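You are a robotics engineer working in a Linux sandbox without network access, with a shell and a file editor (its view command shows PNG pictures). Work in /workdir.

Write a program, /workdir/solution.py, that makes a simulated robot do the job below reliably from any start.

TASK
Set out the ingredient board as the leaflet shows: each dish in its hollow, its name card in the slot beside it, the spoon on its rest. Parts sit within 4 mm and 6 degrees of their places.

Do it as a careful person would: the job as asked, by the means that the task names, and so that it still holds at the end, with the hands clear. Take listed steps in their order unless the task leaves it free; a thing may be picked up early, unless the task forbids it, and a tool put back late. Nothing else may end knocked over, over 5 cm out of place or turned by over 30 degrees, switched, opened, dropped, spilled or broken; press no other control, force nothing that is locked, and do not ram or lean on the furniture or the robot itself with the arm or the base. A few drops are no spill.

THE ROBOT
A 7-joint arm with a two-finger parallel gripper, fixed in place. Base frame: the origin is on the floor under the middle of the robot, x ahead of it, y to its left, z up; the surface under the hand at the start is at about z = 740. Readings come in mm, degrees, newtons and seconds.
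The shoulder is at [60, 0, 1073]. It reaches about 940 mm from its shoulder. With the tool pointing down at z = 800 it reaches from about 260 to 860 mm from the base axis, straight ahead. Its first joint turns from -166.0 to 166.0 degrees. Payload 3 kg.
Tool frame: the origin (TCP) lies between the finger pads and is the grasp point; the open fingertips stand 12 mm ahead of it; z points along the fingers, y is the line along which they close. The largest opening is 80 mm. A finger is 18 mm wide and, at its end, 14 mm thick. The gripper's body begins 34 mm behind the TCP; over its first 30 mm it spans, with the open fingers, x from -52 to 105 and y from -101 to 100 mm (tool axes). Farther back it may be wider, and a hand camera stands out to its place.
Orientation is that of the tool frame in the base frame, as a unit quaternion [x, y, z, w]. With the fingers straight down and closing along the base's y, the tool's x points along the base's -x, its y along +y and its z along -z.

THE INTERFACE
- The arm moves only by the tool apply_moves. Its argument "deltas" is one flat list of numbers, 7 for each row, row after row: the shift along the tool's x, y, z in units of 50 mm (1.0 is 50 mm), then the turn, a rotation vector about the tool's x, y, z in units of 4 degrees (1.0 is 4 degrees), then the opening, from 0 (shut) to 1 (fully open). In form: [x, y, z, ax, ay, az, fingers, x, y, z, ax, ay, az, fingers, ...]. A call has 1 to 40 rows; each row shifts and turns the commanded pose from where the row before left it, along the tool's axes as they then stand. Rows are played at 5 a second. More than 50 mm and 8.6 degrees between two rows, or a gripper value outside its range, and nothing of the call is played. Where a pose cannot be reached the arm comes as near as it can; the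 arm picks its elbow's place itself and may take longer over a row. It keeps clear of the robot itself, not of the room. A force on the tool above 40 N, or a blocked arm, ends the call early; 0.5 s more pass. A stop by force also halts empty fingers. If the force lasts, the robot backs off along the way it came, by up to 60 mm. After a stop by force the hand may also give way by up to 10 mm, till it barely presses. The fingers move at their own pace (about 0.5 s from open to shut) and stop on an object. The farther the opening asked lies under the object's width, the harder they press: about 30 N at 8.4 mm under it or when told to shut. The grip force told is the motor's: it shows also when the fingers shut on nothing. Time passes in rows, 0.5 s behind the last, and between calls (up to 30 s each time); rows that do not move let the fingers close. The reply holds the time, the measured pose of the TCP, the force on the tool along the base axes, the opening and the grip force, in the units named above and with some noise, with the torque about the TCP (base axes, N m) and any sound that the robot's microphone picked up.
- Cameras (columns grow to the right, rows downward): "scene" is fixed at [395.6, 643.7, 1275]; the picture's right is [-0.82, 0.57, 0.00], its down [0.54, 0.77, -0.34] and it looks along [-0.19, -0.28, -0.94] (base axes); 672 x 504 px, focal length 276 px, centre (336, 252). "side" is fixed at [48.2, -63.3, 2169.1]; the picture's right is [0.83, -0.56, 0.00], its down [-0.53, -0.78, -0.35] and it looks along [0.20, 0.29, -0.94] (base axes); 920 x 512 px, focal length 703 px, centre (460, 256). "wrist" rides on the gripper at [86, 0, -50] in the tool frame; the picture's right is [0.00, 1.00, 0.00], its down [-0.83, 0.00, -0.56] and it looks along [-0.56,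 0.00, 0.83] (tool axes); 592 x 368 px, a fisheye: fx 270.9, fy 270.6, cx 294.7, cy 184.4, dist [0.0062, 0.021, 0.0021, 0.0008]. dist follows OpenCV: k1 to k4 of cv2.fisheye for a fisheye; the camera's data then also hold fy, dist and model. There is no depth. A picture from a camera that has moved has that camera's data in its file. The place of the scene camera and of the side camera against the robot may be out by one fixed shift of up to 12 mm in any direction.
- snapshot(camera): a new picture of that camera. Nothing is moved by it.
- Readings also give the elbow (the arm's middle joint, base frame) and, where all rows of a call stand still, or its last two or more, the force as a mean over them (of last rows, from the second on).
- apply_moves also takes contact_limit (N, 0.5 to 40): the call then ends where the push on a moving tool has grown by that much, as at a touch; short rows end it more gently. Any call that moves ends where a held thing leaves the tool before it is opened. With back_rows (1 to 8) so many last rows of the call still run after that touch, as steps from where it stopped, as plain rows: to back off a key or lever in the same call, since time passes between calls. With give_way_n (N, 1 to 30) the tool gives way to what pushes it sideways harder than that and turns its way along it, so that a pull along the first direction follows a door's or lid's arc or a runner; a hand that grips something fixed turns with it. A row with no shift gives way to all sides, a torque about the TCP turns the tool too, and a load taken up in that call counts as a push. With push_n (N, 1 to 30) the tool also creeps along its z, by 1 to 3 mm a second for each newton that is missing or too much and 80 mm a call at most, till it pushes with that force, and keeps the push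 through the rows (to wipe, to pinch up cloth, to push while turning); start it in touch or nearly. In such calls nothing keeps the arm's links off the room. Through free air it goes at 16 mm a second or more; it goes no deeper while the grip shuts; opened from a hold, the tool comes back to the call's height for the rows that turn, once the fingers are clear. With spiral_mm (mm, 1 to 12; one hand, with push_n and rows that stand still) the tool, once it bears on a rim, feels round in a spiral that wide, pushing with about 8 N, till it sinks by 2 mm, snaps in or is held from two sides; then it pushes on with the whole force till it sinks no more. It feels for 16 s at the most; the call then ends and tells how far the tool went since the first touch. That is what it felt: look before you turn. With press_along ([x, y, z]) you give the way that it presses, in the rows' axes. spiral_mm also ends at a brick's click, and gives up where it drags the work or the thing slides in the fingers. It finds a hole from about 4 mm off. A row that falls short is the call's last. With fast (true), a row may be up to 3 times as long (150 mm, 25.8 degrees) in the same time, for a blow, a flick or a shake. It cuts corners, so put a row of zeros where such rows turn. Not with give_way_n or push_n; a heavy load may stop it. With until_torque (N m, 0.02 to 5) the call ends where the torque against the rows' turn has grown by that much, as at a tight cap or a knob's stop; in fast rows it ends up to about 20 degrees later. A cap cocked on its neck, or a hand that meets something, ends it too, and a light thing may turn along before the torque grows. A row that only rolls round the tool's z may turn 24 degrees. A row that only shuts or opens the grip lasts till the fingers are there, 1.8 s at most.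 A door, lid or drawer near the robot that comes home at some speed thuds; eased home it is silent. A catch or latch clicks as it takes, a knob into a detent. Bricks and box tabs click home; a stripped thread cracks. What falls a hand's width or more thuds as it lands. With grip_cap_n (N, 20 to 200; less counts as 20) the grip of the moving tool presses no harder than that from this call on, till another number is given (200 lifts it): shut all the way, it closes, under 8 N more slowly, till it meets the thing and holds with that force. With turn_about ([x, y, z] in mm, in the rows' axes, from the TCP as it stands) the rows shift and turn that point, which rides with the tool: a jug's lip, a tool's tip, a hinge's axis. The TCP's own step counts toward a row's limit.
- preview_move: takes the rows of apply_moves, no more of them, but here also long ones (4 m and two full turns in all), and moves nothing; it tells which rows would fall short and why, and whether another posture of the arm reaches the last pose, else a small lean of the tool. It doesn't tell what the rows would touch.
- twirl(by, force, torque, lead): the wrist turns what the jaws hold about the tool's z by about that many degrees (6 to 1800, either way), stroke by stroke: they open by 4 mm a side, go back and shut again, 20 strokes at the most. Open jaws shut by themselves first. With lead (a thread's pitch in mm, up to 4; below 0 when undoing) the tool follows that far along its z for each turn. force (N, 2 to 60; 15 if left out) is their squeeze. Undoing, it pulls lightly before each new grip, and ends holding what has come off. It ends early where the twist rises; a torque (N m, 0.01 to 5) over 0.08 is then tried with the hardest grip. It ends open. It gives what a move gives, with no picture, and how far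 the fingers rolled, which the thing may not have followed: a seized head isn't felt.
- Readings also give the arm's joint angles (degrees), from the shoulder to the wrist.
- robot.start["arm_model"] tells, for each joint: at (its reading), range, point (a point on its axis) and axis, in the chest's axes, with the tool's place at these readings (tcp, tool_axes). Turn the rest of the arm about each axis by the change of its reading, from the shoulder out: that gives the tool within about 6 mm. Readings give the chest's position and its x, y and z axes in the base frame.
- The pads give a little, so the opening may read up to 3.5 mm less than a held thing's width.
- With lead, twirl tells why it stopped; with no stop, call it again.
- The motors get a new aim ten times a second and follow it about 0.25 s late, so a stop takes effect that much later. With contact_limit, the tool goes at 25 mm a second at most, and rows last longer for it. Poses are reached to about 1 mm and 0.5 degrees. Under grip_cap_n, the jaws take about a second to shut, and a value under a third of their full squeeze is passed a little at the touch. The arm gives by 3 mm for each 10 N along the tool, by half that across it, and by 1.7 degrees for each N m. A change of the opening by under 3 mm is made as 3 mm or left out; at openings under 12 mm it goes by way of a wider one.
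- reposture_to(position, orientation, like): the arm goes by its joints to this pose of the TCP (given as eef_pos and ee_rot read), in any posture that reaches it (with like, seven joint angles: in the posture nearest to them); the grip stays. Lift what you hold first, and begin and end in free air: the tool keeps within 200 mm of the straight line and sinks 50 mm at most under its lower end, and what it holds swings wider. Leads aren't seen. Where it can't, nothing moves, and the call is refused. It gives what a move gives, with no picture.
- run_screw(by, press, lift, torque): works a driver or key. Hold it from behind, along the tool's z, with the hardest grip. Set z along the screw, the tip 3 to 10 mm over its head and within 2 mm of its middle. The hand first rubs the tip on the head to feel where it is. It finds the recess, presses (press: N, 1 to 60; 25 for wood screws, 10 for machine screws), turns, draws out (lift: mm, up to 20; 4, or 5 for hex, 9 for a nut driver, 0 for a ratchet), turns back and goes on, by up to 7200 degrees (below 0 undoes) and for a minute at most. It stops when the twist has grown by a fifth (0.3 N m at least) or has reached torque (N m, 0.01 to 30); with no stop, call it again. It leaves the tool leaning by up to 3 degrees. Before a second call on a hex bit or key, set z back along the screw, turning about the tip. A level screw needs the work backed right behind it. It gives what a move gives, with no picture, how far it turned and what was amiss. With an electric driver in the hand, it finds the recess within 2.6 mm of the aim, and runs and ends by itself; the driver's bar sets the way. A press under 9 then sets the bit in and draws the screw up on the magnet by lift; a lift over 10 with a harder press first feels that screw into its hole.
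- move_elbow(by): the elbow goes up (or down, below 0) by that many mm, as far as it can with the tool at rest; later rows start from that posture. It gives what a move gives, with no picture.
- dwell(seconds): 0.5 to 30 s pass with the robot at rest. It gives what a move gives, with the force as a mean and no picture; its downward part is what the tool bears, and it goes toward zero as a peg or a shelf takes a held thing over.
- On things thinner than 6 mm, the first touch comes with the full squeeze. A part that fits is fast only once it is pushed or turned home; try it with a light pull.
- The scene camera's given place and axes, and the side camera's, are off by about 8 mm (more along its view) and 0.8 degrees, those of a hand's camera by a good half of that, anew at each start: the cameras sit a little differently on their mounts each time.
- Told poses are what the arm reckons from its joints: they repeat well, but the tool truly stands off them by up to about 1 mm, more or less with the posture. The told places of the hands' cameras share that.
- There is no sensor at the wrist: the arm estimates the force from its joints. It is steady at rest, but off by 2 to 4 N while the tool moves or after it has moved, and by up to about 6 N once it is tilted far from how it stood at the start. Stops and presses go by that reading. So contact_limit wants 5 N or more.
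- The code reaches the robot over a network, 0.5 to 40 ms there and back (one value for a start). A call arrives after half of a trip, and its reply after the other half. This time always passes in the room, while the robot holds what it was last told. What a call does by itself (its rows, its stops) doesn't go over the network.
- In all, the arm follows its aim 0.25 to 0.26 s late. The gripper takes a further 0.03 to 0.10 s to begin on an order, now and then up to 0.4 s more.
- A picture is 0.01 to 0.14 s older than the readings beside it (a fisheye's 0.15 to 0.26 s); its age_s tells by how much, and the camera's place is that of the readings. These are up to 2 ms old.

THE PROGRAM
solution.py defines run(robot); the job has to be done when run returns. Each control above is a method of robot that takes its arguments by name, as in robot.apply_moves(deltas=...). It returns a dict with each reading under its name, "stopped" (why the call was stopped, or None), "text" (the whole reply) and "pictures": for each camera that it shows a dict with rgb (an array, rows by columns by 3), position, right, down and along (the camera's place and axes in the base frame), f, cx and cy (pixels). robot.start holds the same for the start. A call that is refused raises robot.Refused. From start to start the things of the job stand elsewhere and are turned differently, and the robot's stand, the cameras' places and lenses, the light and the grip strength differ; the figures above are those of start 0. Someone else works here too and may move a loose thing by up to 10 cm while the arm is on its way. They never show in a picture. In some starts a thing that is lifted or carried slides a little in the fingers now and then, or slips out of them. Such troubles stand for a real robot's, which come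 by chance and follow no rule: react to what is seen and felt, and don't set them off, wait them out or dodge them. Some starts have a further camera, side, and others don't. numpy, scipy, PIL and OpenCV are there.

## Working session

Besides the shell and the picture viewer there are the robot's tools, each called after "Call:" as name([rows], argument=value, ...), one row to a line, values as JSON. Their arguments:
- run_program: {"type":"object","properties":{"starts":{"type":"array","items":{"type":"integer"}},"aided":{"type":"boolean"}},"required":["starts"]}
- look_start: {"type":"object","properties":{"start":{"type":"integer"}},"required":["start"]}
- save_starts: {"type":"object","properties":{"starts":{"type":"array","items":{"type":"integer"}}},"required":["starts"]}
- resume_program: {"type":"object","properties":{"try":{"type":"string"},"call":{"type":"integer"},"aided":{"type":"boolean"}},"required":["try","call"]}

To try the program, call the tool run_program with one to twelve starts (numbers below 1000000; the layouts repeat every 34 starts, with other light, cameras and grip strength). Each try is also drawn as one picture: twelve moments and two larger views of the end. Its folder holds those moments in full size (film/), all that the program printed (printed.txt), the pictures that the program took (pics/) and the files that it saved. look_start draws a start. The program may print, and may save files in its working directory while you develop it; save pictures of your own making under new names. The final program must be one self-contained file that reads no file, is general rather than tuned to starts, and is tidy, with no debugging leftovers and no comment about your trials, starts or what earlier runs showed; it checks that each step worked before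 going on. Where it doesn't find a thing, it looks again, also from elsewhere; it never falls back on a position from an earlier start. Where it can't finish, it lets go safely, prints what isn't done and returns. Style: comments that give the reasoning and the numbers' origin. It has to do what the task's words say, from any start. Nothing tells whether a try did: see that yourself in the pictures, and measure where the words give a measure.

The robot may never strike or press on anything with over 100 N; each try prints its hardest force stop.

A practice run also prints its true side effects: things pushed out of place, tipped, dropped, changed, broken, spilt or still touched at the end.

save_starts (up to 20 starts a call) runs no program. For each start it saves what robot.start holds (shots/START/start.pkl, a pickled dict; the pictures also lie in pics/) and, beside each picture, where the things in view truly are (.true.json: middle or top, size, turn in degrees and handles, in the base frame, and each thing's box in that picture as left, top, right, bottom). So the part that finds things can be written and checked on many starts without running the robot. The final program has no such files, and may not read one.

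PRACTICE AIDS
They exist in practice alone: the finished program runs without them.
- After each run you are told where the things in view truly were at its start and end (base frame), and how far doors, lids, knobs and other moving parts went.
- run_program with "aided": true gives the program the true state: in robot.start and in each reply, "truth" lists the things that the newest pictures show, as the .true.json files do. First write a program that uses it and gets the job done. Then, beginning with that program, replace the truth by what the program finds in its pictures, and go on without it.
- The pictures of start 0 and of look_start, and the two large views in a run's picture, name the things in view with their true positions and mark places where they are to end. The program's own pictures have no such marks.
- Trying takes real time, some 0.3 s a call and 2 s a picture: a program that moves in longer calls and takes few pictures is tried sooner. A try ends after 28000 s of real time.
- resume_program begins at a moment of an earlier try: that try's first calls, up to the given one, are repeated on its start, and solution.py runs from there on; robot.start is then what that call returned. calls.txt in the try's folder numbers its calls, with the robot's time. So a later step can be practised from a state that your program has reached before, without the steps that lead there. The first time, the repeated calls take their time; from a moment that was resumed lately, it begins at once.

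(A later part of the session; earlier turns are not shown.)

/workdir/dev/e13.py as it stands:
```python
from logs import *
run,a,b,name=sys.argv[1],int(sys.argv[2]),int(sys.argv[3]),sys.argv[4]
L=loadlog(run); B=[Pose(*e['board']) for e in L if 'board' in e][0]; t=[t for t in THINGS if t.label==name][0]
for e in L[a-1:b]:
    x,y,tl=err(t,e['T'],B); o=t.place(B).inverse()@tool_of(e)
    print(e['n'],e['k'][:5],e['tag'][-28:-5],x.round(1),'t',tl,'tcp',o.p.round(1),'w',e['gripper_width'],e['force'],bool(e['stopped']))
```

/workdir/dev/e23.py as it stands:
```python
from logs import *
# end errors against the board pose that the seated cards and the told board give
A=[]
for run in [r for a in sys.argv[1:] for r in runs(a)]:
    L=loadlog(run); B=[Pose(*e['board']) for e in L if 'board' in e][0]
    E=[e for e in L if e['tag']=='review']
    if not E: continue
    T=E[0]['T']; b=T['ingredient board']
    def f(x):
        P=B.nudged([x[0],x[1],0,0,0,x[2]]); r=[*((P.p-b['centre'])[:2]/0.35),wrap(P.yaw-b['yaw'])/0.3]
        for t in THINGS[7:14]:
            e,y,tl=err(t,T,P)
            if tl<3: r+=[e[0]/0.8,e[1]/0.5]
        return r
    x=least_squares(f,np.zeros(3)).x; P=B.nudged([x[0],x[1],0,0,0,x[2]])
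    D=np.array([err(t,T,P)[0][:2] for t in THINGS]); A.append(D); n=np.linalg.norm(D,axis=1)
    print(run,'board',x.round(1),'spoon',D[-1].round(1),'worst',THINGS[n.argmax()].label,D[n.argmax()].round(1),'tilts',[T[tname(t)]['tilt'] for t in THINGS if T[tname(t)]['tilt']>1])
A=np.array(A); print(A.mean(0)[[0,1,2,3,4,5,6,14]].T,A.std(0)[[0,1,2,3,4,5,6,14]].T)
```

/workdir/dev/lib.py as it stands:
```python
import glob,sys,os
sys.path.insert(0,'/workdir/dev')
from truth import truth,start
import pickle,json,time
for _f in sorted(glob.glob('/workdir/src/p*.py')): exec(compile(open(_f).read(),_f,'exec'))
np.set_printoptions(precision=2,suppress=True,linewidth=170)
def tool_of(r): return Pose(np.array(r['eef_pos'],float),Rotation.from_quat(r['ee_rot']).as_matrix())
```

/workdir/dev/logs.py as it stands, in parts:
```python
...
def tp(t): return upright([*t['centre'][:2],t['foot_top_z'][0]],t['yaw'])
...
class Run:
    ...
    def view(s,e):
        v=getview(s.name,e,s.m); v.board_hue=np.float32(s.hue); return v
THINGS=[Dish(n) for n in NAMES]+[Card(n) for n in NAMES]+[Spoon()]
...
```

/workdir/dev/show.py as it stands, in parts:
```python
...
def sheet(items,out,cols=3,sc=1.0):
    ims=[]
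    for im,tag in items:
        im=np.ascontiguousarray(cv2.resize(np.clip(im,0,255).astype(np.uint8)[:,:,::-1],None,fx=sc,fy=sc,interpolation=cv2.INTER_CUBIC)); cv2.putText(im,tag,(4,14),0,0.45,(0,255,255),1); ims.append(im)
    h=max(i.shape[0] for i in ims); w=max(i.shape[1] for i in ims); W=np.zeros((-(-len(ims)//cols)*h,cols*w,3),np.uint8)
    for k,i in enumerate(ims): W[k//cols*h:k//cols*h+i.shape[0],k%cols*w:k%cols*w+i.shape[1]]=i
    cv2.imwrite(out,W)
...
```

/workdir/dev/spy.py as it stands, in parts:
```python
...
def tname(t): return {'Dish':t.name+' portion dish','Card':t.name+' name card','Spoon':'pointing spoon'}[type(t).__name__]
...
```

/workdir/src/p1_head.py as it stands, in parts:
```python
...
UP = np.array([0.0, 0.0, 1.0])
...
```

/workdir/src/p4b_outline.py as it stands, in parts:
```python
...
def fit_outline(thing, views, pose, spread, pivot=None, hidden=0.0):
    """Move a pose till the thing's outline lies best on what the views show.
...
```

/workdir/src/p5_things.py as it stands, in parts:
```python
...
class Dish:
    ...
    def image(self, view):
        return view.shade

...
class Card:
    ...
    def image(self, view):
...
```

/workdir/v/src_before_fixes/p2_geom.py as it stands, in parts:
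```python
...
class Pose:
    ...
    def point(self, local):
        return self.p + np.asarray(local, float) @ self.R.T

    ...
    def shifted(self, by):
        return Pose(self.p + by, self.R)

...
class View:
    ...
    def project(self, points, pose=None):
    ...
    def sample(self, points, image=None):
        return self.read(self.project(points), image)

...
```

```bash
cd /workdir/dev && python e23.py 019 021; python e13.py 021_start48 185 205 "fenugreek dish" | grep -v -e dwell -e snaps;  python e13.py 021_start48 352 364 "fenugreek dish" | grep -v -e dwell -e snaps; python e13.py 021_start49 370 455 "fenugreek card" | grep -v -e dwell -e snaps
```

```text
019_start42 board [-0.1  0.1 -0.1] spoon [0.7 1. ] worst ginger dish [1.4 0.3] tilts []
019_start43 board [ 1.3 -0.1  0.1] spoon [-1.9 -0.5] worst carrot dish [-1.1 -2. ] tilts []
021_start4 board [ 0.  -0.1  0.1] spoon [ 0.4 -0.7] worst chilli dish [-1.1 -0.8] tilts []
021_start44 board [ 0.3 -0.3 -0. ] spoon [-0.2  0.6] worst potato card [ 1.5 -0.1] tilts []
021_start46 board [-0.1  0.2  0.1] spoon [ 0.1 -0.3] worst potato dish [-1.4 -1.1] tilts []
021_start47 board [0.8 0.2 0. ] spoon [-0.9 -1.6] worst potato dish [-1.6  1.5] tilts []
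021_start48 board [ 0.3 -0.4 -0.1] spoon [-1.4  0.3] worst fenugreek dish [-0.4  1.9] tilts []
021_start49 board [ 0.2 -0.2 -0.1] spoon [-1.1 -0.1] worst ginger dish [-1.5  1.2] tilts [4]
[[-0.54 -0.52  0.14  0.28 -0.24 -0.25 -0.33 -0.53]
 [-0.82  0.14 -0.55  0.31  0.3   0.32 -0.24 -0.17]] [[0.39 0.71 0.79 1.13 0.73 0.4  0.52 0.86]
 [0.31 1.02 0.49 0.94 0.64 1.03 1.14 0.76]]
187 apply set_out/take chilli [ 0.4 -1.9  0.3] t 0 tcp [357.9  -2.1 138.4] w 17.8 [-0.5, -0.4, 0.6] False
190 apply set_out/take chilli [ 0.4 -1.9  0.3] t 0 tcp [359.9  59.   85.1] w 17.8 [0.5, -0.6, -0.3] False
191 apply set_out/take chilli [ 0.4 -1.9  0.3] t 0 tcp [359.9  58.6  64.1] w 17.8 [-0.7, 0.8, -0.3] False
194 apply set_out/take chilli [ 0.4 -1.9  0.3] t 0 tcp [359.   58.3  58.4] w 17.8 [-0.9, -0.4, -0.1] False
195 apply set_out/take chilli [ 0.4 -1.9  0.3] t 0 tcp [359.9  58.3  33.8] w 17.8 [-1.3, -0.2, 0.3] False
196 apply set_out/take chilli [ 0.4 -1.9  0.3] t 0 tcp [359.9  58.3  33.8] w 2.2 [-1.3, -0.2, 0.5] False
197 apply set_out/take chilli [ 0.4 -1.9  0.3] t 0 tcp [359.4  58.2 136.1] w 2.2 [-0.6, -0.2, -0.6] False
198 apply et_out/put/carry chilli [ 0.4 -1.9  0.3] t 0 tcp [193.8 225.1 136.1] w 2.2 [0.0, 0.5, -1.4] False
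201 apply t_out/put/insert chilli [ 0.4 -1.9  0.3] t 0 tcp [194.8 210.1  81.5] w 2.2 [-0.4, 0.8, 0.3] False
202 apply t_out/put/insert chilli [ 0.4 -1.9  0.3] t 0 tcp [195.1 210.4  52.7] w 2.2 [0.2, -0.5, 0.2] False
203 apply t_out/put/insert chilli [ 0.4 -1.9  0.3] t 0 tcp [194.9 210.6  41.1] w 2.2 [-0.5, 0.4, -1.1] False
204 apply set_out/put chilli [ 0.4 -1.9  0.3] t 0 tcp [195.  210.6  41.2] w 4.5 [-0.5, 0.5, -1.1] False
205 apply set_out/put chilli [ 0.4 -1.9  0.3] t 0 tcp [195.  210.6  41.2] w 7.0 [-0.4, 0.5, -1.1] False
352 apply set_out/take fenugreek [ 0.4 -1.9  0.3] t 0 tcp [374.7 104.2  36.8] w 2.2 [-1.0, 1.1, -0.2] False
353 apply set_out/take fenugreek [ 0.4 -1.9  0.3] t 0 tcp [374.4 104.3 138.5] w 2.2 [-0.6, 0.7, -0.7] False
354 apply out/put/carry fenugreek [ 0.4 -1.9  0.3] t 0 tcp [ 26.9 -93.7 138.4] w 2.2 [-0.4, -1.2, -0.5] False
357 apply ut/put/insert fenugreek [ 0.4 -1.9  0.3] t 0 tcp [ 27.1 -80.5  84.1] w 2.2 [0.0, -0.4, 0.6] False
358 apply ut/put/insert fenugreek [ 0.4 -1.9  0.3] t 0 tcp [ 26.8 -79.2  55.8] w 2.2 [-0.9, -0.3, -0.1] False
359 apply ut/put/insert fenugreek [ 0.4 -1.9  0.3] t 0 tcp [ 26.8 -79.6  44.6] w 2.2 [-0.8, -0.2, 0.1] False
360 apply set_out/put fenugreek [-0.3  1.6  0.3] t 0 tcp [ 26.8 -79.6  44.6] w 4.5 [-0.3, -0.3, 0.4] False
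361 apply set_out/put fenugreek [-0.3  1.6  0.3] t 0 tcp [ 26.8 -79.6  44.7] w 7.0 [-0.3, -0.3, 0.5] False
362 apply set_out/put fenugreek [-0.3  1.6  0.3] t 0 tcp [ 26.5 -80.2 137.1] w 7.0 [-0.4, 1.2, 0.0] False
363 apply t_out/inspect fenugreek [-0.3  1.6  0.3] t 0 tcp [ 26.5 -80.2 137.1] w 40.2 [-0.4, 1.2, -0.1] False
370 apply set_out/put carrot [349.5 174.6  -3.7] t 0 tcp [92.3  0.3 47.9] w 8.7 [-2.1, 0.6, 0.9] False
371 apply set_out/put carrot [349.5 174.6  -3.7] t 0 tcp [ 91.9  -0.5 137.1] w 8.7 [-1.0, -0.3, 0.3] False
372 apply set_out/inspect carrot [349.5 174.6  -3.7] t 0 tcp [ 91.8   0.1 137.1] w 39.7 [-0.9, -0.7, 0.5] False
375 apply set_out/inspect carrot [349.5 174.6  -3.7] t 0 tcp [ 92.5 -59.8 136.9] w 39.7 [-0.5, -0.3, 1.7] False
378 apply set_out/take fenugreek [349.5 174.6  -3.7] t 0 tcp [361.4 113.9 137.2] w 17.7 [0.5, 1.3, 1.0] False
381 apply set_out/take fenugreek [349.5 174.6  -3.7] t 0 tcp [362.5 174.7  84.2] w 17.7 [-0.9, 0.7, 0.0] False
382 apply set_out/take fenugreek [349.5 174.6  -3.7] t 0 tcp [362.5 174.   70.1] w 17.7 [-0.5, -0.1, 0.9] False
385 apply set_out/take fenugreek [349.5 174.6  -3.7] t 0 tcp [362.  175.   64.4] w 17.7 [-0.8, 0.3, -0.3] False
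386 apply set_out/take fenugreek [349.5 174.6  -3.7] t 0 tcp [362.2 175.   38.8] w 17.7 [1.4, 0.1, 1.4] False
387 apply set_out/take fenugreek [348.8 175.4  -3.7] t 0 tcp [362.2 174.8  38.9] w 2.3 [0.7, -0.5, 1.7] False
388 apply set_out/take fenugreek [348.8 175.4  99.3] t 0 tcp [362.3 174.9 141.6] w 2.3 [-0.6, 1.6, 1.3] False
389 apply out/put/carry fenugreek [ -1.1 -14.  100.3] t 0 tcp [ 12.  -13.3 143.3] w 2.3 [0.5, -0.1, 1.1] False
392 apply ut/put/insert fenugreek [ 0.   0.8 45.3] t 0 tcp [13.3  1.1 88.2] w 2.3 [-0.3, -0.5, 2.9] False
393 apply ut/put/insert fenugreek [-0.  -0.6 17.3] t 0 tcp [13.   0.4 59.6] w 2.3 [-1.2, -0.9, 2.1] False
394 apply ut/put/insert fenugreek [-0.  -0.6  6.3] t 0 tcp [13.4 -0.1 48.3] w 2.3 [-1.1, 0.9, 1.5] False
395 apply set_out/put fenugreek [-0.  -0.6  0.3] t 0 tcp [13.4 -0.1 48.3] w 4.3 [-1.1, 0.9, 1.6] False
396 apply set_out/put fenugreek [-0.  -2.   0.3] t 4 tcp [13.4 -0.1 48.3] w 8.7 [-0.9, 0.9, 1.7] False
397 apply set_out/put fenugreek [-0.  -2.   0.3] t 4 tcp [ 13.5   0.3 137. ] w 8.7 [0.1, -0.2, 0.2] False
398 apply t_out/inspect fenugreek [-0.  -2.   0.3] t 4 tcp [ 13.5   0.3 137. ] w 39.7 [0.0, -0.3, 0.3] False
401 apply t_out/inspect fenugreek [-0.  -2.   0.3] t 4 tcp [ 13.5 -59.3 137.1] w 39.7 [-1.3, 2.2, 1.4] False
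404 apply set_out/take  [-0.  -2.   0.3] t 4 tcp [-273.1   40.6  136.5] w 25.5 [-0.6, -0.6, 1.6] False
407 apply set_out/take  [-0.  -2.   0.3] t 4 tcp [-273.5   41.1   84. ] w 25.5 [-0.7, 1.8, 3.3] False
408 apply set_out/take  [-0.  -2.   0.3] t 4 tcp [-272.7   40.3   42.7] w 25.5 [-0.3, -0.1, 2.0] False
411 apply set_out/take  [-0.  -2.   0.3] t 4 tcp [-272.9   40.6   38.5] w 25.5 [-0.9, 0.0, 1.0] False
412 apply set_out/take  [-0.  -2.   0.3] t 4 tcp [-273.3   40.6   13.5] w 25.5 [-3.1, 0.4, 1.8] False
413 apply set_out/take  [-0.  -2.   0.3] t 4 tcp [-273.3   40.6   13.5] w 6.4 [-3.1, 0.4, 1.9] False
414 apply set_out/take  [-0.  -2.   0.3] t 4 tcp [-273.4   40.4   88.2] w 6.4 [-1.1, 1.7, -0.4] False
415 apply set_out/put/carry  [-0.  -2.   0.3] t 4 tcp [203.4  -1.5  89.1] w 6.4 [-0.3, -0.2, 1.9] False
418 apply set_out/put  [-0.  -2.   0.3] t 4 tcp [203.8  -0.5  51.4] w 6.4 [-0.6, -1.9, 1.6] False
419 apply set_out/put  [-0.  -2.   0.3] t 4 tcp [204.   -0.7  27.1] w 6.4 [-0.4, -0.9, 2.8] True
420 apply set_out/put  [-0.  -2.   0.3] t 4 tcp [204.   -0.7  27.1] w 16.2 [0.2, -0.4, 1.0] False
421 apply set_out/put  [-0.  -2.   0.3] t 4 tcp [203.5  -0.3 136.8] w 16.2 [-1.6, -1.0, -0.3] False
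422 apply set_out/inspect  [-0.  -2.   0.3] t 4 tcp [203.6  -0.3 136.9] w 40.3 [-1.2, -0.8, 0.8] False
425 apply r [-0.  -2.   0.3] t 4 tcp [-64.5 235.2 181.4] w 80.0 [0.3, 0.1, 0.3] False
428 apply r [-0.  -2.   0.3] t 4 tcp [-64.9  76.1 182.7] w 80.0 [-1.4, 0.2, 1.7] False
431 apply r [-0.  -2.   0.3] t 4 tcp [175.3  75.8 182.1] w 80.0 [0.3, -0.7, 0.7] False
434 apply r [-0.  -2.   0.3] t 4 tcp [174.8 235.1 181.9] w 80.0 [0.0, 0.5, 0.2] False
437 apply r [-0.  -2.   0.3] t 4 tcp [ 12.6  -5.4 137. ] w 80.0 [0.2, -0.3, 2.6] False
438 apply eview/inspect fenugreek [-0.  -2.   0.3] t 4 tcp [ 12.6  -5.4 137. ] w 40.0 [0.2, -0.3, 2.4] False
441 apply eview/inspect fenugreek [-0.  -2.   0.3] t 4 tcp [ 13.1 -66.3 136.9] w 40.0 [0.7, 0.7, 2.9] False
444 apply ct/straighten fenugreek [-0.  -2.   0.3] t 4 tcp [  0.6  -7.  136.5] w 0.0 [-0.4, -1.5, 0.4] False
445 apply ct/straighten fenugreek [-0.  -2.   0.3] t 4 tcp [ 0.3 -7.1 68.6] w 0.0 [-0.9, 0.1, 1.7] False
446 apply ct/straighten fenugreek [-0.  -2.   0.3] t 5 tcp [ 0.3 -6.4 54.8] w 0.0 [-0.5, 0.5, 1.2] True
447 apply ct/straighten fenugreek [-0.  -2.   0.3] t 7 tcp [-0.  -7.1 54.4] w 0.0 [-0.8, 0.9, 3.4] False
448 apply ct/straighten fenugreek [-0.  -0.6  0.3] t 1 tcp [-0.  -3.1 54.9] w 0.0 [-0.9, -0.2, 3.8] False
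449 apply ct/straighten fenugreek [-0.  -0.6  0.3] t 0 tcp [  0.2  -3.6 136.1] w 0.0 [-0.8, -1.7, 2.0] False
450 apply eview/inspect fenugreek [-0.  -0.6  0.3] t 0 tcp [  0.2  -3.6 136.1] w 40.0 [-0.8, -1.6, 2.0] False
453 apply eview/inspect fenugreek [-0.  -0.6  0.3] t 0 tcp [  0.5 -62.9 136.2] w 40.0 [0.2, 0.6, 1.6] False
```

Call:
run_program(starts=[50,51,52,53,54,55,56,57], aided=true)

```text
start 50: the program ran to its end; ended at 570 s after 397 calls; force stops 0; side effects: none; picture: runs/022_start50/film.png
truly, at the start (base frame, mm): ingredient board middle [373.0, 464.0, 756.0], turned -44.0 degrees; pointing spoon middle [102.0, 612.0, 754.0], turned 46.0 degrees; potato portion dish middle [141.0, 852.0, 771.0], turned 144.0 degrees; potato name card middle [534.0, 213.0, 765.0], turned -45.0 degrees; tomato portion dish middle [662.0, 192.0, 765.0], turned 122.0 degrees; tomato name card middle [664.0, 343.0, 765.0], turned -45.0 degrees; chilli portion dish middle [255.0, 777.0, 765.0], turned -44.0 degrees; chilli name card middle [599.0, 278.0, 765.0], turned -45.0 degrees; ginger portion dish middle [564.0, 115.0, 765.0], turned 21.0 degrees; ginger name card middle [501.0, 180.0, 765.0], turned -45.0 degrees; onion portion dish middle [179.0, 701.0, 765.0], turned -44.0 degrees; onion name card middle [697.0, 375.0, 765.0], turned -45.0 degrees; fenugreek portion dish middle [766.0, 264.0, 771.0], turned -45.0 degrees; fenugreek name card middle [631.0, 310.0, 765.0], turned -45.0 degrees; carrot portion dish middle [11.0, 706.0, 771.0], turned -44.0 degrees; carrot name card middle [566.0, 245.0, 765.0], turned -45.0 degrees
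truly, at the end (base frame, mm): ingredient board middle [373.0, 464.0, 756.0], turned -44.0 degrees; pointing spoon middle [382.0, 253.0, 768.0], turned -44.0 degrees; potato portion dish middle [414.0, 508.0, 775.0], turned 146.0 degrees; potato name card middle [474.0, 569.0, 769.0], turned -44.0 degrees; tomato portion dish middle [342.0, 615.0, 769.0], turned 122.0 degrees; tomato name card middle [384.0, 655.0, 769.0], turned 136.0 degrees; chilli portion dish middle [524.0, 440.0, 769.0], turned -44.0 degrees; chilli name card middle [565.0, 482.0, 769.0], turned -44.0 degrees; ginger portion dish middle [254.0, 576.0, 769.0], turned 20.0 degrees; ginger name card middle [202.0, 537.0, 769.0], turned -44.0 degrees; onion portion dish middle [491.0, 349.0, 769.0], turned -45.0 degrees; onion name card middle [455.0, 295.0, 769.0], turned -44.0 degrees; fenugreek portion dish middle [279.0, 465.0, 775.0], turned -45.0 degrees; fenugreek name card middle [233.0, 397.0, 769.0], turned -44.0 degrees; carrot portion dish middle [378.0, 370.0, 775.0], turned -44.0 degrees; carrot name card middle [308.0, 325.0, 769.0], turned -44.0 degrees
  repost 286 [16.2, 15.1, 42.0, 112.5, -8.9, 66.1, 16.4] [49.4, 11.5, 6.5, 112.7, 0.3, 65.6, 9.7]
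The board is set out.
calls 397 clock 569.9

start 51: the program ran to its end; ended at 545 s after 395 calls; force stops 0; side effects: none; picture: runs/022_start51/film.png
truly, at the start (base frame, mm): ingredient board middle [468.0, 417.0, 756.0], turned 131.0 degrees; pointing spoon middle [165.0, 549.0, 754.0], turned 45.0 degrees; potato portion dish middle [205.0, 771.0, 771.0], turned -45.0 degrees; potato name card middle [605.0, 142.0, 765.0], turned -45.0 degrees; tomato portion dish middle [746.0, 103.0, 765.0], turned -45.0 degrees; tomato name card middle [735.0, 272.0, 765.0], turned -45.0 degrees; chilli portion dish middle [323.0, 709.0, 765.0], turned -45.0 degrees; chilli name card middle [670.0, 207.0, 765.0], turned -45.0 degrees; ginger portion dish middle [686.0, -4.0, 765.0], turned 130.0 degrees; ginger name card middle [572.0, 110.0, 765.0], turned -45.0 degrees; onion portion dish middle [273.0, 633.0, 765.0], turned 47.0 degrees; onion name card middle [767.0, 305.0, 765.0], turned -45.0 degrees; fenugreek portion dish middle [837.0, 193.0, 771.0], turned -45.0 degrees; fenugreek name card middle [702.0, 240.0, 765.0], turned -45.0 degrees; carrot portion dish middle [32.0, 637.0, 771.0], turned -18.0 degrees; carrot name card middle [637.0, 175.0, 765.0], turned -45.0 degrees
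truly, at the end (base frame, mm): ingredient board middle [468.0, 417.0, 756.0], turned 131.0 degrees; pointing spoon middle [478.0, 629.0, 768.0], turned 131.0 degrees; potato portion dish middle [423.0, 377.0, 775.0], turned -47.0 degrees; potato name card middle [360.0, 321.0, 769.0], turned -49.0 degrees; tomato portion dish middle [486.0, 266.0, 769.0], turned -46.0 degrees; tomato name card middle [443.0, 228.0, 769.0], turned -49.0 degrees; chilli portion dish middle [321.0, 453.0, 769.0], turned -46.0 degrees; chilli name card middle [277.0, 414.0, 769.0], turned -49.0 degrees; ginger portion dish middle [579.0, 296.0, 769.0], turned 130.0 degrees; ginger name card middle [633.0, 329.0, 769.0], turned -49.0 degrees; onion portion dish middle [363.0, 543.0, 769.0], turned 45.0 degrees; onion name card middle [402.0, 592.0, 769.0], turned -49.0 degrees; fenugreek portion dish middle [563.0, 411.0, 775.0], turned -14.0 degrees; fenugreek name card middle [615.0, 472.0, 769.0], turned -49.0 degrees; carrot portion dish middle [472.0, 512.0, 775.0], turned -18.0 degrees; carrot name card middle [545.0, 551.0, 769.0], turned -49.0 degrees
The board is set out.
calls 395 clock 545.4

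start 52: the program ran to its end; ended at 564 s after 404 calls; force stops 0; side effects: none; picture: runs/022_start52/film.png
truly, at the start (base frame, mm): ingredient board middle [449.0, 407.0, 756.0], turned -45.0 degrees; pointing spoon middle [161.0, 569.0, 754.0], turned 43.0 degrees; potato portion dish middle [209.0, 790.0, 771.0], turned -47.0 degrees; potato name card middle [610.0, 163.0, 765.0], turned -45.0 degrees; tomato portion dish middle [767.0, 85.0, 765.0], turned -73.0 degrees; tomato name card middle [740.0, 293.0, 765.0], turned -45.0 degrees; chilli portion dish middle [353.0, 718.0, 765.0], turned 122.0 degrees; chilli name card middle [675.0, 228.0, 765.0], turned -45.0 degrees; ginger portion dish middle [649.0, 48.0, 765.0], turned 148.0 degrees; ginger name card middle [577.0, 130.0, 765.0], turned -45.0 degrees; onion portion dish middle [245.0, 653.0, 765.0], turned -47.0 degrees; onion name card middle [772.0, 326.0, 765.0], turned -45.0 degrees; fenugreek portion dish middle [841.0, 214.0, 771.0], turned -45.0 degrees; fenugreek name card middle [707.0, 261.0, 765.0], turned -45.0 degrees; carrot portion dish middle [46.0, 639.0, 771.0], turned 154.0 degrees; carrot name card middle [642.0, 196.0, 765.0], turned -45.0 degrees
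truly, at the end (base frame, mm): ingredient board middle [449.0, 407.0, 756.0], turned -45.0 degrees; pointing spoon middle [453.0, 195.0, 768.0], turned -45.0 degrees; potato portion dish middle [491.0, 447.0, 775.0], turned -51.0 degrees; potato name card middle [550.0, 510.0, 769.0], turned -45.0 degrees; tomato portion dish middle [423.0, 556.0, 769.0], turned -76.0 degrees; tomato name card middle [463.0, 598.0, 769.0], turned -45.0 degrees; chilli portion dish middle [599.0, 379.0, 769.0], turned 151.0 degrees; chilli name card middle [640.0, 420.0, 769.0], turned -45.0 degrees; ginger portion dish middle [329.0, 522.0, 769.0], turned 148.0 degrees; ginger name card middle [279.0, 483.0, 769.0], turned -45.0 degrees; onion portion dish middle [563.0, 288.0, 769.0], turned -49.0 degrees; onion name card middle [526.0, 236.0, 769.0], turned -45.0 degrees; fenugreek portion dish middle [353.0, 409.0, 775.0], turned -47.0 degrees; fenugreek name card middle [307.0, 342.0, 769.0], turned -45.0 degrees; carrot portion dish middle [451.0, 310.0, 775.0], turned 152.0 degrees; carrot name card middle [380.0, 268.0, 769.0], turned -45.0 degrees
  ~~ slide 270 set_out/put/carry ginger card [-0.0, 0.0, 5.0] tilt 0 w 2.4
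  >> 272 set_out/put/insert/grip_afresh ginger card
The board is set out.
calls 404 clock 563.6

start 53: the program ran to its end; ended at 580 s after 413 calls; force stops 0; side effects: none; picture: runs/022_start53/film.png
truly, at the start (base frame, mm): ingredient board middle [413.0, 441.0, 756.0], turned -46.0 degrees; pointing spoon middle [133.0, 596.0, 754.0], turned 49.0 degrees; potato portion dish middle [152.0, 844.0, 771.0], turned 145.0 degrees; potato name card middle [569.0, 177.0, 765.0], turned -45.0 degrees; tomato portion dish middle [711.0, 138.0, 765.0], turned -45.0 degrees; tomato name card middle [699.0, 308.0, 765.0], turned -45.0 degrees; chilli portion dish middle [309.0, 779.0, 765.0], turned -138.0 degrees; chilli name card middle [634.0, 243.0, 765.0], turned -45.0 degrees; ginger portion dish middle [634.0, 62.0, 765.0], turned -45.0 degrees; ginger name card middle [537.0, 145.0, 765.0], turned -45.0 degrees; onion portion dish middle [206.0, 689.0, 765.0], turned -41.0 degrees; onion name card middle [732.0, 340.0, 765.0], turned -45.0 degrees; fenugreek portion dish middle [801.0, 228.0, 771.0], turned -45.0 degrees; fenugreek name card middle [667.0, 275.0, 765.0], turned -45.0 degrees; carrot portion dish middle [15.0, 691.0, 771.0], turned -116.0 degrees; carrot name card middle [602.0, 210.0, 765.0], turned -45.0 degrees
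truly, at the end (base frame, mm): ingredient board middle [413.0, 441.0, 756.0], turned -46.0 degrees; pointing spoon middle [411.0, 229.0, 768.0], turned -46.0 degrees; potato portion dish middle [456.0, 482.0, 775.0], turned 145.0 degrees; potato name card middle [518.0, 541.0, 769.0], turned -47.0 degrees; tomato portion dish middle [390.0, 592.0, 769.0], turned -46.0 degrees; tomato name card middle [433.0, 631.0, 769.0], turned -46.0 degrees; chilli portion dish middle [564.0, 410.0, 769.0], turned -119.0 degrees; chilli name card middle [605.0, 450.0, 769.0], turned -46.0 degrees; ginger portion dish middle [298.0, 557.0, 769.0], turned -45.0 degrees; ginger name card middle [245.0, 522.0, 769.0], turned -46.0 degrees; onion portion dish middle [525.0, 320.0, 769.0], turned -40.0 degrees; onion name card middle [486.0, 269.0, 769.0], turned -46.0 degrees; fenugreek portion dish middle [319.0, 447.0, 775.0], turned -35.0 degrees; fenugreek name card middle [270.0, 379.0, 769.0], turned -47.0 degrees; carrot portion dish middle [413.0, 346.0, 775.0], turned -116.0 degrees; carrot name card middle [342.0, 304.0, 769.0], turned -47.0 degrees
  ~~ slide 191 set_out/take tomato card [1.0, -0.0, 5.0] tilt 1 w 2.2
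  ~~ slide 192 set_out/put/carry tomato card [0.0, 1.0, 3.0] tilt 1 w 2.0
  >> 194 set_out/put/insert/grip_afresh tomato card
  ~~ slide 305 set_out/put/carry onion card [0.0, 0.0, 5.0] tilt 1 w 2.0
  >> 307 set_out/put/insert/grip_afresh onion card
The board is set out.
calls 413 clock 579.7

start 54: the program ran to its end; ended at 598 s after 423 calls; force stops 0; side effects: none; picture: runs/022_start54/film.png
truly, at the start (base frame, mm): ingredient board middle [299.0, 405.0, 756.0], turned -43.0 degrees; pointing spoon middle [32.0, 566.0, 754.0], turned 45.0 degrees; potato portion dish middle [70.0, 788.0, 771.0], turned -45.0 degrees; potato name card middle [463.0, 142.0, 765.0], turned -45.0 degrees; tomato portion dish middle [590.0, 118.0, 765.0], turned 54.0 degrees; tomato name card middle [593.0, 272.0, 765.0], turned -45.0 degrees; chilli portion dish middle [188.0, 727.0, 765.0], turned -45.0 degrees; chilli name card middle [528.0, 207.0, 765.0], turned -45.0 degrees; ginger portion dish middle [552.0, 0.0, 765.0], turned -141.0 degrees; ginger name card middle [431.0, 110.0, 765.0], turned -45.0 degrees; onion portion dish middle [111.0, 653.0, 765.0], turned -45.0 degrees; onion name card middle [626.0, 305.0, 765.0], turned -45.0 degrees; fenugreek portion dish middle [695.0, 193.0, 771.0], turned -45.0 degrees; fenugreek name card middle [561.0, 240.0, 765.0], turned -45.0 degrees; carrot portion dish middle [-52.0, 697.0, 771.0], turned -51.0 degrees; carrot name card middle [496.0, 175.0, 765.0], turned -45.0 degrees
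truly, at the end (base frame, mm): ingredient board middle [299.0, 405.0, 756.0], turned -43.0 degrees; pointing spoon middle [309.0, 196.0, 768.0], turned -43.0 degrees; potato portion dish middle [340.0, 449.0, 775.0], turned -46.0 degrees; potato name card middle [399.0, 511.0, 769.0], turned -43.0 degrees; tomato portion dish middle [267.0, 554.0, 769.0], turned 51.0 degrees; tomato name card middle [307.0, 596.0, 769.0], turned -43.0 degrees; chilli portion dish middle [450.0, 382.0, 769.0], turned -46.0 degrees; chilli name card middle [489.0, 425.0, 769.0], turned -43.0 degrees; ginger portion dish middle [177.0, 515.0, 769.0], turned -142.0 degrees; ginger name card middle [126.0, 477.0, 769.0], turned -43.0 degrees; onion portion dish middle [418.0, 291.0, 769.0], turned -43.0 degrees; onion name card middle [380.0, 238.0, 769.0], turned -43.0 degrees; fenugreek portion dish middle [204.0, 406.0, 775.0], turned -45.0 degrees; fenugreek name card middle [159.0, 337.0, 769.0], turned -43.0 degrees; carrot portion dish middle [304.0, 311.0, 775.0], turned -73.0 degrees; carrot name card middle [235.0, 265.0, 769.0], turned -43.0 degrees
  !! 100 set_out/take onion dish | onion portion dish [111.0, 653.0, 765.0] -45.0 -> [159.0, 689.0, 765.0] -41.0 tilt 0
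onion dish: it is not where it was
  >> 104 set_out/search onion dish
  repost 199 [-21.5, -14.7, 78.1, 130.8, 17.7, 63.5, -1.2] [53.1, -2.9, 5.5, 131.3, 2.7, 61.3, 10.7]
  !! 217 set_out/put tomato card | tomato portion dish [269.0, 557.0, 769.0] 51.0 -> [267.0, 554.0, 769.0] 51.0 tilt 0
  >> 317 set_out/put/insert/grip_afresh onion card
The board is set out.
calls 423 clock 597.7

start 55: the program ran to its end; ended at 880 s after 659 calls; force stops 0; side effects: none; picture: runs/022_start55/film.png
truly, at the start (base frame, mm): ingredient board middle [512.0, 386.0, 756.0], turned -46.0 degrees; pointing spoon middle [246.0, 547.0, 754.0], turned 45.0 degrees; potato portion dish middle [287.0, 780.0, 771.0], turned -36.0 degrees; potato name card middle [675.0, 142.0, 765.0], turned -45.0 degrees; tomato portion dish middle [841.0, 60.0, 765.0], turned -57.0 degrees; tomato name card middle [805.0, 272.0, 765.0], turned -45.0 degrees; chilli portion dish middle [404.0, 707.0, 765.0], turned -45.0 degrees; chilli name card middle [740.0, 207.0, 765.0], turned -45.0 degrees; ginger portion dish middle [740.0, 26.0, 765.0], turned -45.0 degrees; ginger name card middle [643.0, 110.0, 765.0], turned -45.0 degrees; onion portion dish middle [326.0, 633.0, 765.0], turned -45.0 degrees; onion name card middle [838.0, 305.0, 765.0], turned -45.0 degrees; fenugreek portion dish middle [907.0, 193.0, 771.0], turned -45.0 degrees; fenugreek name card middle [773.0, 240.0, 765.0], turned -45.0 degrees; carrot portion dish middle [158.0, 643.0, 771.0], turned -45.0 degrees; carrot name card middle [708.0, 175.0, 765.0], turned -45.0 degrees
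truly, at the end (base frame, mm): ingredient board middle [512.0, 386.0, 756.0], turned -46.0 degrees; pointing spoon middle [512.0, 174.0, 768.0], turned -46.0 degrees; potato portion dish middle [555.0, 426.0, 775.0], turned -38.0 degrees; potato name card middle [617.0, 486.0, 769.0], turned -46.0 degrees; tomato portion dish middle [489.0, 536.0, 769.0], turned -55.0 degrees; tomato name card middle [530.0, 576.0, 769.0], turned -46.0 degrees; chilli portion dish middle [661.0, 356.0, 769.0], turned -5.0 degrees; chilli name card middle [703.0, 396.0, 769.0], turned -46.0 degrees; ginger portion dish middle [394.0, 502.0, 769.0], turned -46.0 degrees; ginger name card middle [344.0, 466.0, 769.0], turned 134.0 degrees; onion portion dish middle [623.0, 265.0, 769.0], turned -48.0 degrees; onion name card middle [838.0, 305.0, 765.0], turned -45.0 degrees; fenugreek portion dish middle [415.0, 391.0, 775.0], turned -43.0 degrees; fenugreek name card middle [369.0, 324.0, 769.0], turned 134.0 degrees; carrot portion dish middle [511.0, 292.0, 775.0], turned -43.0 degrees; carrot name card middle [440.0, 249.0, 769.0], turned -46.0 degrees
  survey missed onion card
  >> 258 set_out/search onion card
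  survey missed onion card
onion card: it is nowhere to be seen
  >> 276 set_out/search onion card
  survey missed onion card
  survey missed onion card
onion card: it is nowhere to be seen
  >> 303 set_out/search onion card
  survey missed onion card
  survey missed onion card
onion card: it is nowhere to be seen
  >> 330 set_out/search onion card
  survey missed onion card
  survey missed onion card
onion card: it is nowhere to be seen
  >> 357 set_out/search onion card
  survey missed onion card
  survey missed onion card
onion card: it is nowhere to be seen
  repost 412 [6.6, 21.3, 38.2, 104.1, -13.9, 69.6, 6.1] [38.5, 17.3, 2.5, 104.2, -1.5, 68.5, -2.4]
  >> 438 set_out/inspect/straighten carrot card
  >> 450 set_out/inspect/straighten carrot card
  >> 521 set_out/search onion card
  survey missed onion card
onion card: it is nowhere to be seen
  >> 539 set_out/search onion card
  survey missed onion card
  survey missed onion card
onion card: it is nowhere to be seen
  >> 566 set_out/search onion card
  survey missed onion card
  survey missed onion card
onion card: it is nowhere to be seen
  >> 593 set_out/search onion card
  survey missed onion card
  survey missed onion card
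onion card: it is nowhere to be seen
  >> 620 set_out/search onion card
  survey missed onion card
  survey missed onion card
onion card: it is nowhere to be seen
Not in place: onion card
calls 659 clock 879.6

start 56: the program ran to its end; ended at 683 s after 485 calls; force stops 0; side effects: none; picture: runs/022_start56/film.png
truly, at the start (base frame, mm): ingredient board middle [424.0, 371.0, 756.0], turned -46.0 degrees; pointing spoon middle [137.0, 521.0, 754.0], turned 47.0 degrees; potato portion dish middle [155.0, 739.0, 771.0], turned -133.0 degrees; potato name card middle [569.0, 107.0, 765.0], turned -45.0 degrees; tomato portion dish middle [711.0, 67.0, 765.0], turned -45.0 degrees; tomato name card middle [699.0, 237.0, 765.0], turned -45.0 degrees; chilli portion dish middle [288.0, 687.0, 765.0], turned -43.0 degrees; chilli name card middle [634.0, 172.0, 765.0], turned -45.0 degrees; ginger portion dish middle [634.0, -9.0, 765.0], turned -45.0 degrees; ginger name card middle [537.0, 74.0, 765.0], turned -45.0 degrees; onion portion dish middle [214.0, 610.0, 765.0], turned -43.0 degrees; onion name card middle [732.0, 269.0, 765.0], turned -45.0 degrees; fenugreek portion dish middle [801.0, 158.0, 771.0], turned -45.0 degrees; fenugreek name card middle [667.0, 204.0, 765.0], turned -45.0 degrees; carrot portion dish middle [45.0, 613.0, 771.0], turned -43.0 degrees; carrot name card middle [602.0, 139.0, 765.0], turned -45.0 degrees
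truly, at the end (base frame, mm): ingredient board middle [424.0, 371.0, 756.0], turned -46.0 degrees; pointing spoon middle [427.0, 159.0, 768.0], turned -46.0 degrees; potato portion dish middle [467.0, 411.0, 775.0], turned -130.0 degrees; potato name card middle [528.0, 473.0, 769.0], turned -46.0 degrees; tomato portion dish middle [400.0, 522.0, 769.0], turned -45.0 degrees; tomato name card middle [442.0, 562.0, 769.0], turned -46.0 degrees; chilli portion dish middle [575.0, 341.0, 769.0], turned -14.0 degrees; chilli name card middle [615.0, 382.0, 769.0], turned -46.0 degrees; ginger portion dish middle [307.0, 487.0, 769.0], turned -46.0 degrees; ginger name card middle [254.0, 451.0, 769.0], turned -46.0 degrees; onion portion dish middle [538.0, 250.0, 769.0], turned -44.0 degrees; onion name card middle [498.0, 199.0, 769.0], turned -46.0 degrees; fenugreek portion dish middle [329.0, 376.0, 775.0], turned -44.0 degrees; fenugreek name card middle [280.0, 310.0, 769.0], turned -46.0 degrees; carrot portion dish middle [425.0, 277.0, 775.0], turned -30.0 degrees; carrot name card middle [354.0, 234.0, 769.0], turned -46.0 degrees
  ~~ slide 171 set_out/put/carry carrot dish [1.0, -1.0, 6.0] tilt 2 w 2.2
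  repost 286 [-2.0, 7.6, 48.5, 121.3, -5.7, 63.9, 6.0] [60.6, 5.2, -15.5, 121.4, 1.6, 63.7, 0.5]
  >> 326 set_out/put/insert/grip_afresh fenugreek card
spoon: the board is not where it was
  >> 398 set_out/find_board spoon
spoon: the board's slots were not found
The board is set out.
calls 485 clock 682.8

start 57: the program ran to its end; ended at 584 s after 413 calls; force stops 0; side effects: none; picture: runs/022_start57/film.png
truly, at the start (base frame, mm): ingredient board middle [364.0, 389.0, 756.0], turned -44.0 degrees; pointing spoon middle [101.0, 566.0, 754.0], turned 41.0 degrees; potato portion dish middle [154.0, 785.0, 771.0], turned -49.0 degrees; potato name card middle [534.0, 142.0, 765.0], turned -45.0 degrees; tomato portion dish middle [675.0, 103.0, 765.0], turned -45.0 degrees; tomato name card middle [664.0, 272.0, 765.0], turned -45.0 degrees; chilli portion dish middle [289.0, 733.0, 765.0], turned 135.0 degrees; chilli name card middle [599.0, 207.0, 765.0], turned -45.0 degrees; ginger portion dish middle [583.0, 38.0, 765.0], turned 97.0 degrees; ginger name card middle [501.0, 110.0, 765.0], turned -45.0 degrees; onion portion dish middle [186.0, 647.0, 765.0], turned -49.0 degrees; onion name card middle [697.0, 305.0, 765.0], turned -45.0 degrees; fenugreek portion dish middle [766.0, 193.0, 771.0], turned -45.0 degrees; fenugreek name card middle [631.0, 240.0, 765.0], turned -45.0 degrees; carrot portion dish middle [-2.0, 683.0, 771.0], turned -50.0 degrees; carrot name card middle [566.0, 175.0, 765.0], turned -45.0 degrees
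truly, at the end (base frame, mm): ingredient board middle [364.0, 389.0, 756.0], turned -44.0 degrees; pointing spoon middle [371.0, 178.0, 768.0], turned -44.0 degrees; potato portion dish middle [406.0, 431.0, 775.0], turned -48.0 degrees; potato name card middle [466.0, 493.0, 769.0], turned -44.0 degrees; tomato portion dish middle [334.0, 538.0, 769.0], turned -45.0 degrees; tomato name card middle [376.0, 580.0, 769.0], turned -44.0 degrees; chilli portion dish middle [515.0, 364.0, 769.0], turned 135.0 degrees; chilli name card middle [555.0, 406.0, 769.0], turned -44.0 degrees; ginger portion dish middle [244.0, 500.0, 769.0], turned 96.0 degrees; ginger name card middle [193.0, 463.0, 769.0], turned -44.0 degrees; onion portion dish middle [481.0, 273.0, 769.0], turned -48.0 degrees; onion name card middle [445.0, 220.0, 769.0], turned -44.0 degrees; fenugreek portion dish middle [269.0, 388.0, 775.0], turned -47.0 degrees; fenugreek name card middle [224.0, 322.0, 769.0], turned -44.0 degrees; carrot portion dish middle [368.0, 294.0, 775.0], turned -28.0 degrees; carrot name card middle [298.0, 249.0, 769.0], turned -44.0 degrees
  ~~ slide 171 set_out/put/carry carrot dish [1.0, 0.0, 6.0] tilt 2 w 2.2
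  ~~ slide 221 set_out/put/insert chilli card [-0.0, -0.0, 4.0] tilt 0 w 2.2
  ~~ slide 244 set_out/put/carry potato card [-0.0, -1.0, 4.0] tilt 0 w 1.9
  >> 246 set_out/put/insert/grip_afresh potato card
  >> 307 set_out/put/insert/grip_afresh onion card
The board is set out.
calls 413 clock 584.0
```

```bash
cd /workdir/dev && cat show.py e3.py; python - <<'EOF'
from logs import *
R=Run('022_start55'); print('hue',R.hue)
for i,e in enumerate(R.snaps[:14]): print(i,e['n'],e['tag'])
print([ (i,e['n']) for i,e in enumerate(R.snaps) if 'search' in e['tag']][:12])
EOF
```

```text
from logs import *
def sheet(items,out,cols=3,sc=1.0):
    ims=[]
    for im,tag in items:
        im=np.ascontiguousarray(cv2.resize(np.clip(im,0,255).astype(np.uint8)[:,:,::-1],None,fx=sc,fy=sc,interpolation=cv2.INTER_CUBIC)); cv2.putText(im,tag,(4,14),0,0.45,(0,255,255),1); ims.append(im)
    h=max(i.shape[0] for i in ims); w=max(i.shape[1] for i in ims); W=np.zeros((-(-len(ims)//cols)*h,cols*w,3),np.uint8)
    for k,i in enumerate(ims): W[k//cols*h:k//cols*h+i.shape[0],k%cols*w:k%cols*w+i.shape[1]]=i
    cv2.imwrite(out,W)
if __name__=='__main__':
    import re
    items=[]
    for a in sys.argv[1:]:
        run,pat=a.split(':')
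        for e in loadlog(run):
            if e['k']=='snapshot' and re.search(pat,e['tag']): items.append((getview(run,e).rgb[::-1,::-1],f"{run} {e['n']} {e['tag']}"))
    sheet(items,'/workdir/v/s.png'); print(len(items))
from logs import *
# replay the first survey, reporting the true candidate and the best false one
def one(run,verbose=False):
    R=Run(run); E=[e for e in R.snaps if e['tag']==''][1:5]; V=[R.view(e) for e in E]
    area=upright(at_height(R.table.p,TRAY_Z),R.table.yaw); out=[]
    for t in THINGS:
        T=tp(E[-1]['T'][tname(t)]); good=(0,0,0); bad=0
        for c in t.candidates(V,area,(600,260)):
            W=[v for v in V if np.linalg.norm((v.pose.p-c.p)[:2])<330] or V
            s=fit_outline(t,W,c,t.standing,c.shifted(UP*t.pivot),t.hidden); cm=t.colour_miss(W,s.pose)
            if np.linalg.norm((s.pose.p-T.p)[:2])<8: good=max(good,(s.support,cm,np.linalg.norm((s.pose.p-T.p)[:2])))
            elif cm<0.11: bad=max(bad,s.support)
        if good[0]<t.least_support+0.12 or good[1]>0.075 or good[2]>2.5 or bad>t.least_support-0.05: out.append(f'{t.label} {good[0]:.2f} c{good[1]:.2f} d{good[2]:.1f} /{bad:.2f}')
    return f'{run} hue{R.hue} '+' | '.join(out)
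if __name__=='__main__':
    from multiprocessing import Pool
    with Pool(2) as p:
        for l in p.imap(one,[r for a in sys.argv[1:] for r in runs(a)]): print(l)
hue [0.28 0.14]
0 3 find_board
1 6 find_board
2 9 find_board
3 12 find_board
4 15 find_board
5 18 find_board
6 21 
7 24 
8 27 
9 30 
10 33 
11 36 set_out/take chilli dish
12 40 set_out/take chilli dish
13 47 set_out/put/carry chilli dish
[(54, 261), (55, 264), (56, 267), (57, 270), (58, 273), (59, 276), (60, 279), (61, 282), (62, 285), (63, 288), (64, 291), (65, 294)]
```

```bash
cd /workdir/dev && cat > e26.py <<'EOF'
from show import *
run,label=sys.argv[1:3]; idx=list(map(int,sys.argv[3:]))
R=Run(run); t=[t for t in THINGS if t.label==label][0]; items=[]
for i in idx:
    e=R.snaps[i]; v=R.view(e); T=tp(e['T'][tname(t)]); c=v.project(T.point([0,0,21])).round().astype(int)
    x0,y0=np.clip(c[0]-50,0,492),np.clip(c[1]-50,0,268)
    s=fit_outline(t,[v],T,t.standing,T.shifted(UP*t.pivot),t.hidden)
    print(i,'support',round(s.support,2),round(s.share,2),'top',v.sample(T.point([[x,0,42] for x in (-15,0,15)]),v.hue)[0].round(2).tolist(),'face',v.sample(T.point([[x,0,30] for x in (-19,19)]),v.hue)[0].round(2).tolist(),v.sample(T.point([[x,0,30] for x in (-19,19)]))[0].round().tolist())
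    items+=[(v.rgb[y0:y0+100,x0:x0+100],str(i)),(np.repeat(t.image(v)[y0:y0+100,x0:x0+100,None]*255,3,2),'')]
sheet(items,'/workdir/v/s.png',4,3.2)
EOF
python e26.py 022_start55 "onion card" 7 8 54 55 56 57
```

```text
7 support 0.0 0.0 top [[0.0, 0.0], [0.0, 0.0], [0.0, 0.0]] face [[0.0, 0.0], [0.0, 0.0]] [[0.0, 0.0, 0.0], [0.0, 0.0, 0.0]]
8 support 0.43 1.0 top [[-0.14000000059604645, -0.27000001072883606], [-0.11999999731779099, -0.30000001192092896], [-0.14000000059604645, -0.27000001072883606]] face [[0.3199999928474426, -0.699999988079071], [0.3199999928474426, -0.7099999785423279]] [[51.0, 24.0, 50.0], [52.0, 24.0, 51.0]]
54 support 0.0 0.0 top [[0.0, 0.0], [0.0, 0.0], [0.0, 0.0]] face [[0.0, 0.0], [0.0, 0.0]] [[0.0, 0.0, 0.0], [0.0, 0.0, 0.0]]
55 support 0.45 0.9 top [[-0.15000000596046448, -0.25999999046325684], [-0.10999999940395355, -0.3199999928474426], [-0.12999999523162842, -0.28999999165534973]] face [[0.25, -0.6399999856948853], [0.3400000035762787, -0.7300000190734863]] [[59.0, 31.0, 58.0], [58.0, 29.0, 57.0]]
56 support 0.52 1.0 top [[0.03999999910593033, -0.36000001430511475], [0.07000000029802322, -0.4000000059604645], [0.07999999821186066, -0.46000000834465027]] face [[0.3199999928474426, -0.6800000071525574], [0.009999999776482582, -0.30000001192092896]] [[60.0, 30.0, 57.0], [90.0, 68.0, 80.0]]
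57 support 0.45 1.0 top [[0.09000000357627869, -0.3100000023841858], [0.10000000149011612, -0.3199999928474426], [0.03999999910593033, -0.25]] face [[0.3400000035762787, -0.6600000262260437], [0.07000000029802322, -0.3700000047683716]] [[58.0, 28.0, 53.0], [90.0, 65.0, 81.0]]
```

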